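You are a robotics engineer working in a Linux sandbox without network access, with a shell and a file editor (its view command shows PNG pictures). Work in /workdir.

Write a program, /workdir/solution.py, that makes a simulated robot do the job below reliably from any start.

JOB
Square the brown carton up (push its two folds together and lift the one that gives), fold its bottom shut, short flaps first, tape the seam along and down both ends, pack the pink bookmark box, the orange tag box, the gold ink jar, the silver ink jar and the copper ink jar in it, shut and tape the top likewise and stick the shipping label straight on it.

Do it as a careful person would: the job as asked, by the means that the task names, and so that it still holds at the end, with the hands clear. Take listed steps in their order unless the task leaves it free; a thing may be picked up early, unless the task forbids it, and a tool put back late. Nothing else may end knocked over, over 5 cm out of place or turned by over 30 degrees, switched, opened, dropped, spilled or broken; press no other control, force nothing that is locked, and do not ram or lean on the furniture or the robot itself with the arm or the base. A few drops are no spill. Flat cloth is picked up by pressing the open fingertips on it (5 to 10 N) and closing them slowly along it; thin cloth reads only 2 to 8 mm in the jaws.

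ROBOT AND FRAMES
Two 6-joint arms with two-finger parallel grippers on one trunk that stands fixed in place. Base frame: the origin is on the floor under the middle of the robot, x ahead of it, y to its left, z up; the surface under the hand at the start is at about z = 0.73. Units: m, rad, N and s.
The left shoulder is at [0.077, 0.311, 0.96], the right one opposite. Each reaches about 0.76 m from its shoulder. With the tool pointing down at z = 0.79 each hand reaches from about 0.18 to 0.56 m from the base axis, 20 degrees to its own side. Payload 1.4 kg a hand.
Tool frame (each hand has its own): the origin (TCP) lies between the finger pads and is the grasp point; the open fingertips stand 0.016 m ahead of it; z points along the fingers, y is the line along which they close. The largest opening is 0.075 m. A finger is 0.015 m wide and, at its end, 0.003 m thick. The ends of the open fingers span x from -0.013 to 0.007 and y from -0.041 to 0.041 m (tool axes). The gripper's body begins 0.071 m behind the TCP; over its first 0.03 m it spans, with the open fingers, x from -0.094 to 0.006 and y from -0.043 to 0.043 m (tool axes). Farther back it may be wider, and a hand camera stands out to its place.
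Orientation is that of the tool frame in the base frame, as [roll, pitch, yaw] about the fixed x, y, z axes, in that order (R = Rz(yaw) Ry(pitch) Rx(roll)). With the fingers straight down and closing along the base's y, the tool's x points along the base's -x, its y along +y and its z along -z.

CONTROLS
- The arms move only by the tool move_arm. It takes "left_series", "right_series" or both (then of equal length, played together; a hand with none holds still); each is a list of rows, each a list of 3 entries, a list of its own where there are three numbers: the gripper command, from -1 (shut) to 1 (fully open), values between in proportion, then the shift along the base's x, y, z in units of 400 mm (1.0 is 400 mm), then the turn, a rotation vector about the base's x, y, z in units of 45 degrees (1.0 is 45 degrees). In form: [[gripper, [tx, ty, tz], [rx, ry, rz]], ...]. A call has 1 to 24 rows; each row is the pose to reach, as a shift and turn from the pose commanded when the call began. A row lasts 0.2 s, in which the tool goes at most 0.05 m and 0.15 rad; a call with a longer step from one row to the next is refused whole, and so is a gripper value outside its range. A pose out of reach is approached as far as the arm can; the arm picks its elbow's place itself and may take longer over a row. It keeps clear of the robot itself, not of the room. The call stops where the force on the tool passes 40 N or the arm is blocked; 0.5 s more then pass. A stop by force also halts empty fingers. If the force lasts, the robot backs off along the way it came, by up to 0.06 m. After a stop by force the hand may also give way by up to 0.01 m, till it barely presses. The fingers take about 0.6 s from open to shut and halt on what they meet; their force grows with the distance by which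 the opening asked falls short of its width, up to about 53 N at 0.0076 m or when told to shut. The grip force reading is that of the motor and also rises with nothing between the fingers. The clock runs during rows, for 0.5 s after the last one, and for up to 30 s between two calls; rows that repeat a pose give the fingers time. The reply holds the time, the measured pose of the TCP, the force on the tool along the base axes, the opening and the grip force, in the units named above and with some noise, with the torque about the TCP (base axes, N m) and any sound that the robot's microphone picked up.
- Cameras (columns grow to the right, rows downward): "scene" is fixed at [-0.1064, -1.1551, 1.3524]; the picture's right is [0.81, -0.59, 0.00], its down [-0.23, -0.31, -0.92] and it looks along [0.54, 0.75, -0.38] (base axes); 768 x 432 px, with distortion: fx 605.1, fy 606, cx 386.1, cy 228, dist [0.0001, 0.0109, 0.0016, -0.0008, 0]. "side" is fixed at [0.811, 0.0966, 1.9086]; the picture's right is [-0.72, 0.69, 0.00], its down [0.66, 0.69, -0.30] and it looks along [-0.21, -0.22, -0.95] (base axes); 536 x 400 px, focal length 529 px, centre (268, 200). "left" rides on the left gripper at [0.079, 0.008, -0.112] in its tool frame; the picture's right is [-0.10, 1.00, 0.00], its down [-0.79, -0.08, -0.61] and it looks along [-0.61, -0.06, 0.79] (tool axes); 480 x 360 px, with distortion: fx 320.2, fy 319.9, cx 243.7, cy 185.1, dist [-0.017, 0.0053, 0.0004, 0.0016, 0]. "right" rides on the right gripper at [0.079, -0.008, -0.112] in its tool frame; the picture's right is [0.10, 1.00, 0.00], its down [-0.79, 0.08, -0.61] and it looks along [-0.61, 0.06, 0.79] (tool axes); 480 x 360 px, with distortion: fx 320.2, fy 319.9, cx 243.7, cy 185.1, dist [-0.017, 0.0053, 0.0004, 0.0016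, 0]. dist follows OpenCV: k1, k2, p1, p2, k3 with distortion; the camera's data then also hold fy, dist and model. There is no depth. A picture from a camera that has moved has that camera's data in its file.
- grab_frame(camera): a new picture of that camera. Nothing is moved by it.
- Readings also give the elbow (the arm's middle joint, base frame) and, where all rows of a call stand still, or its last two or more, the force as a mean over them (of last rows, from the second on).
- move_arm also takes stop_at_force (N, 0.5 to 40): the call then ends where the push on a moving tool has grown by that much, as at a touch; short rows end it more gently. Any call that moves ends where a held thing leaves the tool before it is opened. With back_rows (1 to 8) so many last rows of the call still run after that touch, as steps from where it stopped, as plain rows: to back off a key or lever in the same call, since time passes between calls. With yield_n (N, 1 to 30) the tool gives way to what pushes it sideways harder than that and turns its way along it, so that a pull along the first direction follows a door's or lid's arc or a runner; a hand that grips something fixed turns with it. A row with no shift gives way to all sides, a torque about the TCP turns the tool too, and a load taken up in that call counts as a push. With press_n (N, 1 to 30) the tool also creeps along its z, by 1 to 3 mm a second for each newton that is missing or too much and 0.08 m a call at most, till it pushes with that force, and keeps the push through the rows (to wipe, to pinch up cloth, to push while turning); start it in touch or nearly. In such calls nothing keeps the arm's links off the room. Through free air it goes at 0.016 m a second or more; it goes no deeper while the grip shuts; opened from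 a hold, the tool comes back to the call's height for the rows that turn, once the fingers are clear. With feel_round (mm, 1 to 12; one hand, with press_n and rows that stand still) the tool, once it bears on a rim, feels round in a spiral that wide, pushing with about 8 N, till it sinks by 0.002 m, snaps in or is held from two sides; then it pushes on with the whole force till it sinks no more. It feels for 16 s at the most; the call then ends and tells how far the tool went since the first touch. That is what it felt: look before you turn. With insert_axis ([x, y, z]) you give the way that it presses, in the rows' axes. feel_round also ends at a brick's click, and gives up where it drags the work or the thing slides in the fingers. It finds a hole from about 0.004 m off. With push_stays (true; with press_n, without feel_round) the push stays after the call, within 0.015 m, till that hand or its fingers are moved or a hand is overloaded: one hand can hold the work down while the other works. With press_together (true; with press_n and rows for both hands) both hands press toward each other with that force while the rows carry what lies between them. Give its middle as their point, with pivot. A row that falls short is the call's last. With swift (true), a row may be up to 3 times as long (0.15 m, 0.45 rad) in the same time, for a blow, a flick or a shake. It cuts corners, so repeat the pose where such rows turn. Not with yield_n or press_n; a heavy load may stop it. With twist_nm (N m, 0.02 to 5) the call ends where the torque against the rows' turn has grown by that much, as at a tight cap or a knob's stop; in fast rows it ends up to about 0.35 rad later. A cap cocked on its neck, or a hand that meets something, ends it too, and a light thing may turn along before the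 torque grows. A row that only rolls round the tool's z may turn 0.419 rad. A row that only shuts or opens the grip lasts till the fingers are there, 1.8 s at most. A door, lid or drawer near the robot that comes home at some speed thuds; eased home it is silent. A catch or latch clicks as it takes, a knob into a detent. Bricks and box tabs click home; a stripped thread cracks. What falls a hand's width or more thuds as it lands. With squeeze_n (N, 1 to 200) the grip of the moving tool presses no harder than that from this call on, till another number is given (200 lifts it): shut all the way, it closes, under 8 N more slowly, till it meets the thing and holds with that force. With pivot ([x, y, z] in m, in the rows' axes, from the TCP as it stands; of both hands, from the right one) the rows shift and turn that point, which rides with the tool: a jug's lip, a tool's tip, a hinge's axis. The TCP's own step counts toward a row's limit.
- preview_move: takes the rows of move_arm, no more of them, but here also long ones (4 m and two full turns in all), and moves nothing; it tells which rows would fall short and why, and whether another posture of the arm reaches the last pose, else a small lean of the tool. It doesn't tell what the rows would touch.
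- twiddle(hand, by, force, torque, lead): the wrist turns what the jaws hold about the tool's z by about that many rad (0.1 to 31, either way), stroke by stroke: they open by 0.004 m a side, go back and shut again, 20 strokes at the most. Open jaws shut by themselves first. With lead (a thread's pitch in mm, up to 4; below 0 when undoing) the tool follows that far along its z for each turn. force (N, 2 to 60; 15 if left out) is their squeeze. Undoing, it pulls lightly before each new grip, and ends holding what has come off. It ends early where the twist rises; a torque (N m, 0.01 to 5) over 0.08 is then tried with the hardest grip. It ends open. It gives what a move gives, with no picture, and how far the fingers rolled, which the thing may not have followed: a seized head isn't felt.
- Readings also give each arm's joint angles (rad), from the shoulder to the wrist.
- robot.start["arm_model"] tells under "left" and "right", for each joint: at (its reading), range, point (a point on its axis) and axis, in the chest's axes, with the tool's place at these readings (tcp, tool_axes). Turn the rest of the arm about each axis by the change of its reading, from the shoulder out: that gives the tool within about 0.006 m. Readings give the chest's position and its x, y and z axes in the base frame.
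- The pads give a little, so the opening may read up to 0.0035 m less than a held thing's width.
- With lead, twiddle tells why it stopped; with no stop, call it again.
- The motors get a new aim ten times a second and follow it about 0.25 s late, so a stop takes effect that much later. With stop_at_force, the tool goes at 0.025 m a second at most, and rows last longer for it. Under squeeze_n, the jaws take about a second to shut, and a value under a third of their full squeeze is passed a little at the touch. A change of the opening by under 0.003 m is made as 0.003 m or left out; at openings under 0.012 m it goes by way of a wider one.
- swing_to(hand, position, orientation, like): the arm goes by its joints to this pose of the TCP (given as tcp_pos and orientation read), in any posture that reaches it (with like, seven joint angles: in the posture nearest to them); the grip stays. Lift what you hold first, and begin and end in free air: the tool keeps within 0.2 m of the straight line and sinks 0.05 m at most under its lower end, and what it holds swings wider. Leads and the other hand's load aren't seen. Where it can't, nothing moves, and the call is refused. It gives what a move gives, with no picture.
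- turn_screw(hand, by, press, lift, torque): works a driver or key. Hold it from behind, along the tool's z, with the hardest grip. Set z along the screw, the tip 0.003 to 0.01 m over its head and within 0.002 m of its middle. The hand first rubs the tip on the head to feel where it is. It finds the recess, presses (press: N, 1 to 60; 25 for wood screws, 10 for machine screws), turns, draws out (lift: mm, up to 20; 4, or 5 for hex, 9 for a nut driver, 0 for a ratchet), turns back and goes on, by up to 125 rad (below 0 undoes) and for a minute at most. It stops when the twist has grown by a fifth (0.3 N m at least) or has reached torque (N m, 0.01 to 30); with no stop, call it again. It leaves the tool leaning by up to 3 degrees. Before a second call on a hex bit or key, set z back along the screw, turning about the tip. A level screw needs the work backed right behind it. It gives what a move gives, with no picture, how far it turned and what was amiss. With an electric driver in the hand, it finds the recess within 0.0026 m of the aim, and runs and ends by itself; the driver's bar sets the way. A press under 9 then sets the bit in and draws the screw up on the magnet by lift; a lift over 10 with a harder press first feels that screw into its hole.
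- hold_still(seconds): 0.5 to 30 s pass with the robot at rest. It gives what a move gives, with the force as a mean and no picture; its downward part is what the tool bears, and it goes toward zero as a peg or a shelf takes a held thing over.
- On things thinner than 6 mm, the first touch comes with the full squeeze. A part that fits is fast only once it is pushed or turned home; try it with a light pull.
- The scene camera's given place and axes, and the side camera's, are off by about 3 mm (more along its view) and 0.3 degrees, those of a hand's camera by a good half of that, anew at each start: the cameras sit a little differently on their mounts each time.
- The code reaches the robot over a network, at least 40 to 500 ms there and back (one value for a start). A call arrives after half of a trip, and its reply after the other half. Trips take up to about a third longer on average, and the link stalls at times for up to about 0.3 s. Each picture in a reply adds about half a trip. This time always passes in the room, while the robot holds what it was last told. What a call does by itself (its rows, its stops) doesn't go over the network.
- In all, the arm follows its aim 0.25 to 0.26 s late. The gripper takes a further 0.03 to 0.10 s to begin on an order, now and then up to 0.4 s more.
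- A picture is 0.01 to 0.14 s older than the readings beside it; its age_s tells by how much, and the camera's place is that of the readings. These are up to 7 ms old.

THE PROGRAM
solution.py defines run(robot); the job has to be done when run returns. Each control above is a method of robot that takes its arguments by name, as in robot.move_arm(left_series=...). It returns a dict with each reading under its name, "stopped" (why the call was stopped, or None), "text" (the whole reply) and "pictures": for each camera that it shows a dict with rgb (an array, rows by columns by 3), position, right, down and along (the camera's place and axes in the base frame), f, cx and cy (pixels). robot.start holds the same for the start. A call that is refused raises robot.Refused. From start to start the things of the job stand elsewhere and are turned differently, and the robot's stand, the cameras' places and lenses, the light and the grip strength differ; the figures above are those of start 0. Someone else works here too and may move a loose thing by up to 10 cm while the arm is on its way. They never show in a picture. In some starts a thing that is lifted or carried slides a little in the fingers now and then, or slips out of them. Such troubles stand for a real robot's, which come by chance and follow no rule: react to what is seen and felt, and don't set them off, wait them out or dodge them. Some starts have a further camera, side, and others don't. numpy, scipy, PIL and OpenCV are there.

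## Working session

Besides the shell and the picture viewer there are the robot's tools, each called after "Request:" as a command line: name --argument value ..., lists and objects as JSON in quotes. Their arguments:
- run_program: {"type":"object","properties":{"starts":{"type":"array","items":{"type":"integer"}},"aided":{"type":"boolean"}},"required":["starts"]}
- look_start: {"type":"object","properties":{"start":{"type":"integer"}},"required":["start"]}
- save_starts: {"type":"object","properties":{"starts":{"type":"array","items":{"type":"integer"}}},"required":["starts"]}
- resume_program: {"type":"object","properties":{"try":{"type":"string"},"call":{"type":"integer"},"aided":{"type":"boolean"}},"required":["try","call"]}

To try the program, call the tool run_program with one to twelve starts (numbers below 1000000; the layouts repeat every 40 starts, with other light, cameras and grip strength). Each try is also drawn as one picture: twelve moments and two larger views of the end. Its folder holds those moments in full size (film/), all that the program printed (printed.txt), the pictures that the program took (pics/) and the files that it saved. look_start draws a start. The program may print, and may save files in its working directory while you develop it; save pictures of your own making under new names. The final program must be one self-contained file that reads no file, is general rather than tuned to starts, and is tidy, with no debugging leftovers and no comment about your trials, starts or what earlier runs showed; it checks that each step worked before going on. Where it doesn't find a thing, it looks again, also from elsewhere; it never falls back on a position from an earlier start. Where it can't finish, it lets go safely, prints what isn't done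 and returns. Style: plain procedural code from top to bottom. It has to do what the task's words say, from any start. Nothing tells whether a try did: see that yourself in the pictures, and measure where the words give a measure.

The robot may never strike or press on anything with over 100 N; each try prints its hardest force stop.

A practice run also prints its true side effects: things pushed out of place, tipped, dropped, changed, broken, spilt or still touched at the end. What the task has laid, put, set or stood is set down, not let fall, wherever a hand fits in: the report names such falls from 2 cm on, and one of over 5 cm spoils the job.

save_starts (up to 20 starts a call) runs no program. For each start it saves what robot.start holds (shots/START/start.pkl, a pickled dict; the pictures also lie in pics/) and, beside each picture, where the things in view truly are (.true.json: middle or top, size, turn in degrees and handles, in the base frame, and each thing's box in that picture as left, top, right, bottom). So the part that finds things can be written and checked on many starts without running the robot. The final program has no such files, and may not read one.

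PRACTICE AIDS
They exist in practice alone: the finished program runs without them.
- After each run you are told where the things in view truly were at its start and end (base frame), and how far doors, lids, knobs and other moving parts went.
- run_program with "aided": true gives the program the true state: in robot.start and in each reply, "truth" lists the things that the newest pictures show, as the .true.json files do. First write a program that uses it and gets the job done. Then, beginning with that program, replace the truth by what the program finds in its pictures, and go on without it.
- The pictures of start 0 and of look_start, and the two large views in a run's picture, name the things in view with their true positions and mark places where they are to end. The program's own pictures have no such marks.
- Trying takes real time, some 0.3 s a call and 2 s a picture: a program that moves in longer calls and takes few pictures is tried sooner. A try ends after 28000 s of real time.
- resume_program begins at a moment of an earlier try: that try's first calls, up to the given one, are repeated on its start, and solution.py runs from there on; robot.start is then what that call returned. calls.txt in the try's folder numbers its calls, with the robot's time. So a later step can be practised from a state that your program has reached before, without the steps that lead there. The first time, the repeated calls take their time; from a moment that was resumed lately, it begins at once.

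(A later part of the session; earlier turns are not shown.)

```bash
cd /workdir && cat src/base.py
```

```text
import numpy as np
import cv2
from scipy.ndimage import map_coordinates
from scipy.optimize import least_squares
from scipy.spatial.transform import Rotation

S = {}
HANDS = ('left', 'right')
OTHER = {'left': 'right', 'right': 'left'}
EX, EY, EZ = np.eye(3)
TABLE = 0.73
LOW = np.array([-2.58, -1.535, 0.035, -1.535, -1.535, -2.059])
HIGH = np.array([2.58, 2.059, 3.05, 1.535, 1.535, 2.059])
DRAG = np.radians([0.42, 1.0, 1.0, 1.0, 1.1, 0.85])
STIFF = np.array([80.0, 80.0, 80.0, 10.0, 10.0, 10.0])
TIP = np.array([0.001, 0.0, 0.016])
TIP_CORNERS = np.array([[x, y, 0.016] for x in (-0.004, 0.007) for y in (-0.002, 0.002)])


class Trouble(Exception):
    pass


# ---------------------------------------------------------------- geometry

def vec(*a):
    return np.array(a, float)


def unit(v):
    v = np.asarray(v, float)
    return v / np.linalg.norm(v)


def heading(deg):
    return vec(np.cos(np.radians(deg)), np.sin(np.radians(deg)), 0)


def bearing(v):
    return np.degrees(np.arctan2(v[1], v[0]))


def wrap(deg, period=360):
    return (deg + period / 2) % period - period / 2


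def from_rotvec(v):
    a = np.sqrt(v[0] * v[0] + v[1] * v[1] + v[2] * v[2])
    if a < 1e-12:
        return np.eye(3)
    K = np.array([[0, -v[2], v[1]], [v[2], 0, -v[0]], [-v[1], v[0], 0]]) / a
    return np.eye(3) + np.sin(a) * K + (1 - np.cos(a)) * K @ K


def rot(axis, deg):
    return from_rotvec(unit(axis) * np.radians(deg))


def turns(axis, a):
    """Rotations about base axis number axis, for an array of angles."""
    M, i, j = np.zeros(np.shape(a) + (3, 3)), (axis + 1) % 3, (axis + 2) % 3
    M[..., axis, axis] = 1
    M[..., i, i] = M[..., j, j] = np.cos(a)
    M[..., j, i], M[..., i, j] = np.sin(a), -np.sin(a)
    return M


def rotvec(R):
    return Rotation.from_matrix(R).as_rotvec()


def cross(a, b):
    return vec(a[1] * b[2] - a[2] * b[1], a[2] * b[0] - a[0] * b[2], a[0] * b[1] - a[1] * b[0])


def frame(z, x):
    z = unit(z)
    x = unit(np.asarray(x, float) - z * np.dot(x, z))
    return np.stack([x, cross(z, x), z], 1)


def between(a, b, t):
    return a[0] + (b[0] - a[0]) * t, from_rotvec(rotvec(b[1] @ a[1].T) * t) @ a[1]


def shifted(a, by):
    return a[0] + by, a[1]


def within(outer, inner):
    return outer[0] + outer[1] @ inner[0], outer[1] @ inner[1]


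def tip_at(p, R, tip=TIP):
    return np.asarray(p, float) - R @ tip, R


def touching(p, R, into):
    """The tool pose whose shut fingertips just meet a surface at p, pressing along into."""
    ahead = ((TIP_CORNERS - TIP) @ (into @ R)[..., None]).max(-2)
    return p - ahead * into - R @ TIP, R


# ---------------------------------------------------------------- the arms' model

def shoulder(hand):
    return vec(0.06, 0.3 if hand == 'left' else -0.3, 0.96)


def links(hand, q):
    """Elbow, wrist and tool pose of the nominal arm at these joint angles."""
    turn, upper, lower = turns(2, q[..., 0]), q[..., 1, None], q[..., 1, None] + q[..., 2, None] - 0.2402
    ahead = turn[..., 0]
    elbow = shoulder(hand) + (0.02 + 0.264 * np.sin(upper)) * ahead + 0.264 * np.cos(upper) * EZ
    wrist = elbow + 0.2522 * (np.sin(lower) * ahead + np.cos(lower) * EZ)
    link = turn @ turns(1, q[..., 1] + q[..., 2] + q[..., 3] - np.pi / 2)
    R = (link @ turns(2, q[..., 4]) @ turns(0, q[..., 5]))[..., ::-1] * vec(-1, 1, 1)
    return elbow, wrist, wrist + 0.074 * link[..., 0] + 0.1663 * R[..., 2] + 0.044 * R[..., 0], R


def forward(hand, q):
    return links(hand, q)[2:]


def inverse(hand, p, R):
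    """The joint angles of the nominal arm for a tool pose; the elbow comes out beyond straight where it is too far."""
    x, z = R[..., 0], R[..., 2]
    w = p - 0.1663 * z - 0.044 * x - shoulder(hand)
    q1 = np.arctan2(w[..., 1], w[..., 0])
    turn = turns(2, q1)
    q5 = np.arcsin(np.clip((z * turn[..., 1]).sum(-1), -1, 1))
    pitch = (np.arctan2(-z[..., 2], (z * turn[..., 0]).sum(-1)) + 2) % (2 * np.pi) - 2
    link = turn @ turns(1, pitch) @ turns(2, q5)
    q6 = np.arctan2((x * link[..., 1]).sum(-1), -(x * link[..., 2]).sum(-1))
    r, h = np.hypot(w[..., 0], w[..., 1]) - 0.02 - 0.074 * np.cos(pitch), w[..., 2] + 0.074 * np.sin(pitch)
    c = (r * r + h * h - 0.264 ** 2 - 0.2522 ** 2) / (2 * 0.264 * 0.2522)
    bend = np.where(c < 1, np.arccos(np.clip(c, -1, 1)), 1 - c)
    q2 = np.arctan2(r, h) - np.arctan2(0.2522 * np.sin(bend), 0.264 + 0.2522 * np.cos(bend))
    q3 = bend + 0.2402
    return np.stack([q1, q2, q3, pitch - (q2 + q3 - np.pi / 2), q5, q6], -1)


def true_pose(hand, q, fault=None):
    """Where the tool really is at these joint readings, given the arm's joint offsets and the shift and tilt of its base."""
    fault = S['fault'][hand] if fault is None else fault
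    p, R = forward(hand, q + fault[:6])
    B = from_rotvec(vec(fault[9], fault[10], 0))
    return shoulder(hand) + (p - shoulder(hand)) @ B.T + fault[6:9], B @ R


def joints(hand, p, R):
    """The joint readings that bring the tool to a true pose."""
    fault = S['fault'][hand]
    B = from_rotvec(vec(-fault[9], -fault[10], 0))
    return inverse(hand, shoulder(hand) + (p - fault[6:9] - shoulder(hand)) @ B.T, B @ R) - fault[:6]


def strain(hand, q, force, point):
    """How far the soft joints must be led for a point of the tool to push with this force."""
    p, R = forward(hand, q + np.vstack([np.zeros(6), np.eye(6) * 1e-4]))
    tips = p + R @ point
    return (tips[1:] - tips[0]) @ force / 1e-4 / STIFF


def lead(hand, at, force, point=TIP):
    """How far the tool's aim must lie beyond a pose for a point of it to push with this force."""
    q = joints(hand, *at)
    return np.linalg.norm(forward(hand, q + strain(hand, q, force, point))[0] - forward(hand, q)[0])


def slack(q):
    """How far the joints stay from their ends (rad); below 0 they are out of range."""
    return np.minimum(np.minimum(q - LOW, HIGH - q).min(-1), q[..., 2] - 0.45)


def room(hand, p, R):
    return slack(joints(hand, p, R))


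def read_pose(hand, reply=None):
    r = reply or S['last']
    return vec(*r[hand + '_tcp_pos']), Rotation.from_euler('xyz', r[hand + '_orientation']).as_matrix()


def read_joints(hand):
    return inverse(hand, *read_pose(hand))


def pose(hand):
    return true_pose(hand, read_joints(hand))


def goal(hand):
    return true_pose(hand, S['want'][hand])


def tip(hand):
    p, R = pose(hand)
    return p + R @ S['point'][hand]


def lag(hand):
    p, R = goal(hand)
    return np.linalg.norm(tip(hand) - p - R @ S['point'][hand])


def width(hand):
    return S['last'][hand + '_gripper_width']


# ---------------------------------------------------------------- moving

def begin(robot):
    S.update(robot=robot, last=robot.start, things={}, at={}, maybe=[], taken={}, packed=[], hard=27, heard='', cast={}, nudge={}, fixed=[name for name in robot.start['pictures'] if name not in HANDS])
    for key in ('aim', 'want'):
        S[key] = {h: read_joints(h) for h in HANDS}
    for key, n in (('fault', 11), ('way', 6), ('trim', 6), ('push', 3), ('load', 4), ('held', (0, 4))):
        S[key] = {h: np.zeros(n) for h in HANDS}
    S['grip'] = {h: 1.0 for h in HANDS}
    S['point'] = {h: TIP for h in HANDS}


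def steps(a, b, step, turn):
    return max(1, int(np.ceil(max(np.linalg.norm(b[0] - a[0]) / step, np.linalg.norm(rotvec(b[1] @ a[1].T)) / turn))))


def play(plan, **options):
    """Runs equally long lists of (joint angles, push) for one hand or both, leading each joint by its friction and load."""
    aims = {}
    for h, path in plan.items():
        if min(slack(q) for q, _ in path) < min(0.02, slack(S['want'][h]) - 0.03):
            raise Trouble('a pose is out of the %s arm\'s reach' % h)
    for h, path in plan.items():
        aims[h] = [forward(h, S['aim'][h])]
        for q, push in path:
            S['way'][h] = np.clip(S['way'][h] + (q - S['want'][h]) / 0.005, -1, 1)
            S['trim'][h] = S['trim'][h] * np.exp(-np.abs(q - S['want'][h]).max() / 0.6)
            more = DRAG * S['way'][h] + S['trim'][h]
            more += strain(h, q, push, S['point'][h]) + strain(h, q, S['load'][h][3] * EZ, S['load'][h][:3])
            aims[h].append(forward(h, np.clip(q + more, np.maximum(LOW + 0.01, vec(-9, -9, 0.3, -9, -9, -9)), HIGH - 0.01)))
            S['want'][h], S['push'][h] = q, push
    rows = []
    for i in range(len(path)):
        n = max(steps(a[i], a[i + 1], 0.049, 0.147) for a in aims.values())
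        rows += [{h: between(a[i], a[i + 1], (k + 1) / n) for h, a in aims.items()} for k in range(n)]
    for i in range(0, len(rows), 24):
        series = {}
        for h in plan:
            p0, R0 = forward(h, S['aim'][h])
            series[h + '_series'] = [[float(S['grip'][h]), ((row[h][0] - p0) / 0.4).tolist(), (rotvec(row[h][1] @ R0.T) / (np.pi / 4)).tolist()]
                                     for row in rows[i:i + 24]]
            S['aim'][h] = inverse(h, *rows[i:i + 24][-1][h])
        reply = S['last'] = S['robot'].move_arm(**series, **options)
        trace(reply, plan)
        S['heard'] += str(reply.get('heard'))
        if reply['stopped'] or 'out of reach' in reply['text']:
            take_stock(plan, reply['stopped'])
            return False
    return True


def take_stock(moved, stopped):
    """After a call has ended early. A stop takes the lead off both arms, so the one that stood by has to press anew."""
    for hand in HANDS:
        q = read_joints(hand)
        if stopped:
            S['aim'][hand] = q
        elif hand in moved:
            S['aim'][hand] = q + DRAG * np.sign(S['aim'][hand] - q)
        if hand in moved:
            S['want'][hand] = q
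            for key in ('way', 'trim', 'push'):
                S[key][hand] = S[key][hand] * 0
    for hand in HANDS:
        if stopped and S['push'][hand].any():
            stay(hand)
    S['last']['stopped'] = stopped


def move(step=0.03, turn=0.12, rest=1, options=None, **ways):
    """Moves one hand or both along straight lines through lists of (place, axes) or (place, axes, push); two lists go together."""
    count, plan = max(len(w) for w in ways.values()), {h: [] for h in ways}
    for h, way in ways.items():
        way = [goal(h) + (S['push'][h],)] + list(way) + [way[-1]] * (count - len(way))
        for i in range(count):
            way[i + 1] = (tuple(way[i + 1]) + way[i][2:])[:3]
        ways[h] = way
    for i in range(count):
        n = max(max(steps(w[i], w[i + 1], step, turn), int(np.ceil(np.linalg.norm(w[i + 1][2] - w[i][2]) / 2))) for w in ways.values())
        for h, w in ways.items():
            plan[h] += [(joints(h, *between(w[i], w[i + 1], t)), w[i][2] + (w[i + 1][2] - w[i][2]) * t) for t in np.arange(1, n + 1) / n]
    return play({h: path + path[-1:] * rest for h, path in plan.items()}, **(options or {}))


def go(hand, *poses, **kw):
    return move(**{hand: poses}, **kw)


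def must(done, what):
    if not done:
        raise Trouble(what)


def push(**forces):
    return move(**{h: [goal(h) + (f,)] for h, f in forces.items()})


def press(hand, at, force):
    """Presses down at a pose with as much of a force as the soft arm gives without taking itself for blocked."""
    force = min(force, force * 0.075 / (lead(hand, at, -force * EZ, S['point'][hand]) + 1e-9))
    must(any(go(hand, at + (-share * force * EZ,), step=0.01) for share in (1, 0.7)), 'the %s hand cannot press there' % hand)


def stay(*hands, rows=2, **options):
    return play({h: [(S['want'][h], S['push'][h])] * rows for h in hands}, **options)


def settle(*hands, tol=0.0015, tries=3):
    """Leads the joints of hands in free air on till they stand where they are wanted."""
    for _ in range(tries):
        off = [h for h in hands if lag(h) > tol]
        if not off:
            return
        for h in off:
            miss = S['want'][h] - read_joints(h)
            miss[np.abs(miss) < 0.002] = 0
            way = S['way'][h]
            S['trim'][h] = np.clip(S['trim'][h] + 0.8 * miss * np.abs(way), -0.12, 0.12)
            S['way'][h] = np.where(miss == 0, way, np.sign(miss) * np.where(way * miss > 0, 1, 0.7))
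        stay(*off)


def open_to(hand, opening):
    """Sets the opening that the fingers take with the next move."""
    S['grip'][hand] = np.clip(opening / 0.0375 - 1, -1, 1)


def grip(hand, opening, rows=3, **options):
    open_to(hand, opening)
    stay(hand, rows=rows, **options)
    return width(hand)


# ---------------------------------------------------------------- planning

def box(middle, axes, half):
    return np.asarray(middle, float), axes, np.asarray(half, float)


def obstacles(*but):
    """The table, the robot's trunk and the known things as boxes, without those named."""
    fixed = [box([0.7, 0, TABLE - 0.2], np.eye(3), [0.55, 2, 0.2]), box([-0.12, 0, 0.59], np.eye(3), [0.3, 0.42, 0.3]),
             box([-0.19, 0, 0.9], np.eye(3), [0.3, 0.35, 0.1])]
    return fixed + [b for name, boxes in S['things'].items() if name not in but for b in boxes]


def hand_shape(hand, opening=None):
    """Balls that cover a hand and what it holds: tool x, y, z, radius and the gap that each should keep."""
    half = ((S['grip'][hand] + 1) * 0.0375 if opening is None else opening) / 2
    balls = []
    for d in np.arange(0.012, 0.088, 0.005):
        thick = 0.002 + 0.176 * d + 0.18 * max(0, d - 0.025)
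        balls += [[x, y, 0.016 - d, 0, 0.13 * d] for x in (0.007, -0.004 - 0.9 * d) for y in (-half - thick, half + thick)]
    balls += [[0.002 - 0.45 * d, side * (half + 0.36 * d - 0.012), 0.016 - d, 0.01, 0.008] for d in (0.05, 0.072) for side in (-1, 1)]
    balls += [[x, y, -0.086, 0.016, 0.012] for x in (-0.08, -0.056, -0.032, -0.008) for y in (-0.03, 0, 0.03)]
    balls += [[0.079, 0, -0.115, 0.02, 0.012], [0.05, 0, -0.125, 0.01, 0.012], [0.02, 0, -0.13, 0.012, 0.012]]
    balls += [[-0.044, 0, z, 0.036, 0.015] for z in (-0.125, -0.166, -0.2)]
    return np.vstack([balls, np.c_[S['held'][hand], np.full(len(S['held'][hand]), 0.012)]])


def arm_balls(hand, q, shape):
    """The middles of the balls of a hand and its arm at joint readings q, with their radii and gaps."""
    p, R = true_pose(hand, q)
    q = q + S['fault'][hand][:6]
    elbow, wrist = links(hand, q)[:2]
    link = turns(2, q[..., 0]) @ turns(1, q[..., 1] + q[..., 2] + q[..., 3] - np.pi / 2)
    motor = [wrist + link @ vec(x, 0, z) for x, z in ((0.074, 0.052), (0.074, 0.084), (0.035, 0.03))]
    arm = np.stack(motor + [wrist + (elbow - wrist) * t for t in (0, 0.25, 0.5, 0.75, 1)] + [elbow + (shoulder(hand) - elbow) * t for t in (0.2, 0.4)], -2)
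    middles = np.concatenate([p[..., None, :] + shape[:, :3] @ R.swapaxes(-1, -2), arm], -2)
    return middles, np.r_[shape[:, 3], [0.033] * 3, [0.045] * 4, [0.06, 0.06, 0.05]], np.r_[shape[:, 4], [0.02] * 10]


def gaps(middles, boxes):
    """The distance of points from the nearest box; below 0 inside."""
    flat = middles.reshape(-1, 3).astype(np.float32)
    best = np.full(len(flat), np.inf, np.float32)
    for middle, axes, half in boxes:
        d = np.abs(flat @ axes.astype(np.float32) - (middle @ axes).astype(np.float32)) - half.astype(np.float32)
        outside = np.maximum(d, 0)
        best = np.minimum(best, np.sqrt(np.einsum('ij,ij->i', outside, outside)) + np.minimum(np.maximum(np.maximum(d[:, 0], d[:, 1]), d[:, 2]), 0))
    return best.reshape(middles.shape[:-1])


def apart(middles, hand, q):
    """The distance of points from an arm that stands at q."""
    others, radii, _ = arm_balls(hand, q, hand_shape(hand))
    keep = np.r_[np.arange(0, 64, 7), np.arange(64, len(radii))]
    d = np.sqrt(np.maximum((middles ** 2).sum(-1)[..., None] - 2 * middles @ others[keep].T + (others[keep] ** 2).sum(-1), 0))
    return (d - np.maximum(radii[keep], 0.012)).min(-1)


def crowding(hand, q, other):
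    """The least distance from the axis of one hand to that of the other arm; the robot stops where it falls to about 0.12."""
    lines = []
    for h, angles in ((hand, q), (OTHER[hand], other)):
        elbow, wrist, p, R = links(h, angles)
        lines.append([np.stack([p, p + R @ vec(-0.044, 0, -0.086), p + R @ vec(-0.044, 0, -0.166)], -2)[..., None, :],
                      np.stack([elbow + (end - elbow) * t for end in (wrist, shoulder(h)) for t in np.arange(0, 0.9, 0.2)], -2)[..., None, :, :]])
    return np.minimum(*[np.linalg.norm(a[0] - b[1], axis=-1).min((-2, -1)) for a, b in (lines, lines[::-1])])


def give(hand, p, R, force):
    """About how far the soft wrist gives when the tool pushes with a force."""
    lever = p - links(hand, joints(hand, p, R))[1]
    return np.linalg.norm(np.cross(lever, force), axis=-1) * np.linalg.norm(lever, axis=-1) / STIFF[3]


def tool_axes():
    """Orientations of the tool all over the lower half of the sphere."""
    if 'axes' not in S:
        S['axes'] = np.array([rot(heading(az + 90), -tilt) @ frame(-EZ, heading(spin))
                              for tilt in range(0, 91, 10) for az in np.linspace(0, 360, int(24 * np.sin(np.radians(tilt))) + 1, endpoint=False)
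                              for spin in range(0, 360, 20)])
    return S['axes']


def pose_costs(hand, p, R, boxes, other=None, opening=None, soft=()):
    """What speaks against each of many tool poses: joints near their ends, boxes and the other arm too near.
    The fingers' ends may touch the soft boxes."""
    q = joints(hand, p, R)
    free = slack(q)
    cost, ok = np.full(len(q), np.inf), free > 0.08
    if ok.any():
        middles, radii, gap = arm_balls(hand, q[ok], hand_shape(hand, opening))
        d = gaps(middles, boxes)
        if len(soft):
            d[:, 12:] = np.minimum(d[:, 12:], gaps(middles[:, 12:], soft) + 0.003)
        wrist = np.linalg.norm((middles[:, -7] - shoulder(hand))[:, :2], axis=1)
        cost[ok] = (np.maximum(0.45 - free[ok], 0) / 0.25) ** 2 + (np.maximum(0.16 - wrist, 0) / 0.03) ** 2
        cost[ok] += (np.maximum(0.16 - np.linalg.norm(middles[:, 64:86] - shoulder(hand), axis=-1).min(-1), 0) / 0.02) ** 2
        if other is not None:
            d = np.minimum(d, apart(middles, OTHER[hand], other) - 0.01)
            cost[ok] += (np.maximum(0.16 - crowding(hand, q[ok], other), 0) / 0.01) ** 2
        clear = ((d - radii) / gap).min(-1)
        cost[ok] += (np.maximum(1.3 - clear, 0) / 0.6) ** 2 + (np.maximum(0.5 - clear, 0) / 0.12) ** 2
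    return cost


def touches(at, into, **more):
    """A stage at which the shut fingertips meet a surface."""
    return dict(poses=touching(at, tool_axes(), into), opening=0, **more)


def pinches(at, normal, opening, **more):
    """A stage at which the fingers close along a normal."""
    first = frame(cross(normal, vec(0.3, 0.2, 1)), normal)[:, [1, 0, 2]] * vec(-1, 1, 1)
    R = np.array([rot(normal, a) @ first * flip for a in range(0, 360, 5) for flip in (vec(1, 1, 1), vec(-1, -1, 1))])
    return dict(poses=(np.tile(at, (len(R), 1)), R), opening=opening, **more)


def plan(hand, stages):
    """Picks a tool pose for each stage, so that the hand keeps clear and turns little.
    A stage holds poses, opening and boxes, and perhaps soft (boxes), other (the other arm's joints),
    off (a shift that the tool must be able to make), force (with which it is to push) and extra (a cost for each pose)."""
    layers = []
    for stage in stages:
        p, R = stage['poses']
        cost = (give(hand, p, R, stage.get('force', np.zeros(3))) / 0.02) ** 2 + stage.get('extra', 0)
        for at in [p] + ([p + stage['off']] if 'off' in stage else []):
            cost = cost + pose_costs(hand, at, R, stage['boxes'], stage.get('other'), stage['opening'], stage.get('soft', ()))
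        keep = np.argsort(cost)[:500]
        keep = keep[cost[keep] < 60]
        if not len(keep):
            return None, np.inf
        total, came = cost[keep], None
        if layers:
            before, sofar, _ = layers[-1]
            swing = np.arccos(np.clip((R[keep].reshape(-1, 9) @ before[1].reshape(-1, 9).T - 1) / 2, -1, 1))
            options = sofar + (swing / 0.5) ** 2 + 0.6 * swing + 100 * (swing > 0.9)
            came, total = options.argmin(1), total + options.min(1)
        layers.append(((p[keep], R[keep]), total, came))
    k, poses = layers[-1][1].argmin(), []
    cost = layers[-1][1][k]
    for (p, R), _, came in layers[::-1]:
        poses.insert(0, (p[k], R[k]))
        k = k if came is None else came[k]
    return poses, cost


def easiest(hand, ways, boxes, opening=None):
    """Of (extra cost, list of poses), the list that the arm can follow most easily, with its cost."""
    p, R = [np.array([at[i] for _, way in ways for at in way]) for i in (0, 1)]
    costs = pose_costs(hand, p, R, boxes, None, opening).reshape(len(ways), -1).max(1) + [extra for extra, _ in ways]
    return ways[costs.argmin()][1], costs.min()


def joint_line(corners, step):
    path = [corners[0][None]]
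    for a, b in zip(corners, corners[1:]):
        n = int(np.abs(b - a).max() / step) + 1
        path.append(a + (b - a) * np.arange(1, n + 1)[:, None] / n)
    return np.vstack(path)


def travel(hand, target, roughly=False):
    """Takes a hand by its joints to a pose, on a way that keeps clear of the things and of the other arm.
    Where the robot will not go the whole way, it tries another; roughly, it is content with as far as it got."""
    for k in range(3):
        if play({hand: [(q, np.zeros(3)) for q in free_way(hand, joints(hand, *target), k)]}) or roughly:
            return
        must(not S['last']['stopped'], 'the %s arm was stopped on its way' % hand)
    raise Trouble('the %s arm does not get where it should' % hand)


def free_way(hand, q1, seed):
    """Joint angles that lead to q1 clear of everything; with seed 0, the straight way is among those tried."""
    boxes, shape = obstacles(), hand_shape(hand)
    shape = np.vstack([shape, np.r_[TIP, 0.008, 0]])

    def clearance(q):
        (middles, radii, _), other = arm_balls(hand, q, shape), S['want'][OTHER[hand]]
        return np.minimum((np.minimum(gaps(middles, boxes), apart(middles, OTHER[hand], other) - 0.01) - radii).min(-1), crowding(hand, q, other) - 0.125)

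    q0 = S['want'][hand]
    ends = np.maximum(clearance(np.array([q0, q1])), 0.004)
    ways, chance = [[q0, q1]][seed:], np.random.default_rng(seed)
    for k in range(80 * seed, 300):
        lift = [vec(0, -chance.uniform(0, 0.25 + k / 300), 0, 0, 0, 0) + chance.normal(0, 0.04 + k / 900, 6) for _ in range(2)]
        t = chance.uniform(0, 0.4, 2) * (k % 2)
        ways.append([q0, q0 + (q1 - q0) * t[0] + lift[0], q1 + (q0 - q1) * t[1] + lift[1], q1])
    best = -np.inf, None
    for way in sorted(ways, key=lambda w: np.linalg.norm(np.diff(w, axis=0), axis=1).sum()):
        q = joint_line(way, 0.04)[1:]
        if slack(q).min() < min(0.08, slack(q0), slack(q1)):
            continue
        need = np.minimum(0.03, np.minimum(ends[0] - 0.003 + 0.06 * np.abs(q - q0).max(1), ends[1] - 0.003 + 0.06 * np.abs(q - q1).max(1)))
        best = max(best, ((clearance(q) - need).min(), way), key=lambda b: b[0])
        if best[0] >= 0:
            break
    log('travel', hand, round(best[0], 3), ends.round(3))
    if best[0] < -0.02:
        raise Trouble('the %s arm finds no free way' % hand)
    return list(joint_line(best[1], 0.1)[1:]) + [q1]


def let_off(hand):
    """Notes that a hand holds nothing."""
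    S['held'][hand], S['load'][hand] = np.zeros((0, 4)), np.zeros(4)
    S['taken'].pop(hand, None)


def withdraw(hand, by):
    """Shifts the fingertips, leaning the tool as far as the arm needs to get there."""
    p, R = goal(hand)
    axis = cross(p - shoulder(hand), EZ)
    poses = [tip_at(p + R @ TIP + by, rot(axis, lean) @ R) for lean in (0, 6, -6, 12, -12, 18, 26, 34)]
    go(hand, max(poses, key=lambda pose: min(room(hand, *pose), 0.15)) + (np.zeros(3),))


def park(hand):
    way = heading(10 if hand == 'left' else -25)
    travel(hand, tip_at(shoulder(hand) + 0.33 * way + 0.03 * EZ, frame(0.5 * way - EZ, -way)))


def camera_mount(hand):
    """The hand camera's place and its axes (right, down, along) in the tool frame."""
    s = 1 if hand == 'left' else -1
    right, along = vec(-0.10 * s, 1, 0), unit(vec(-0.61, -0.06 * s, 0.79))
    right = unit(right - along * (right @ along))
    return vec(0.079, 0.008 * s, -0.112), np.stack([right, cross(along, right), along], 1)


def aim_camera(hand, target, toward, distance):
    """Brings a hand's camera to look at a target, as nearly along toward as the arm allows."""
    at, axes = camera_mount(hand)
    sight = unit(axes @ vec(0, -0.22, 1))
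    R = np.concatenate([tool_axes()] * 3)
    far = distance * np.repeat([1, 0.85, 1.2], len(tool_axes()))
    p = target - far[:, None] * (R @ sight) - R @ at
    cost = pose_costs(hand, p, R, obstacles(), S['want'][OTHER[hand]], 0.075) + 12 * (1 - R @ sight @ unit(toward)) + np.abs(far / distance - 1) * 2
    i = cost.argmin()
    log('aim', hand, cost[i].round(1), (R[i] @ sight).round(2), far[i])
    travel(hand, (p[i], R[i]), roughly=True)
```

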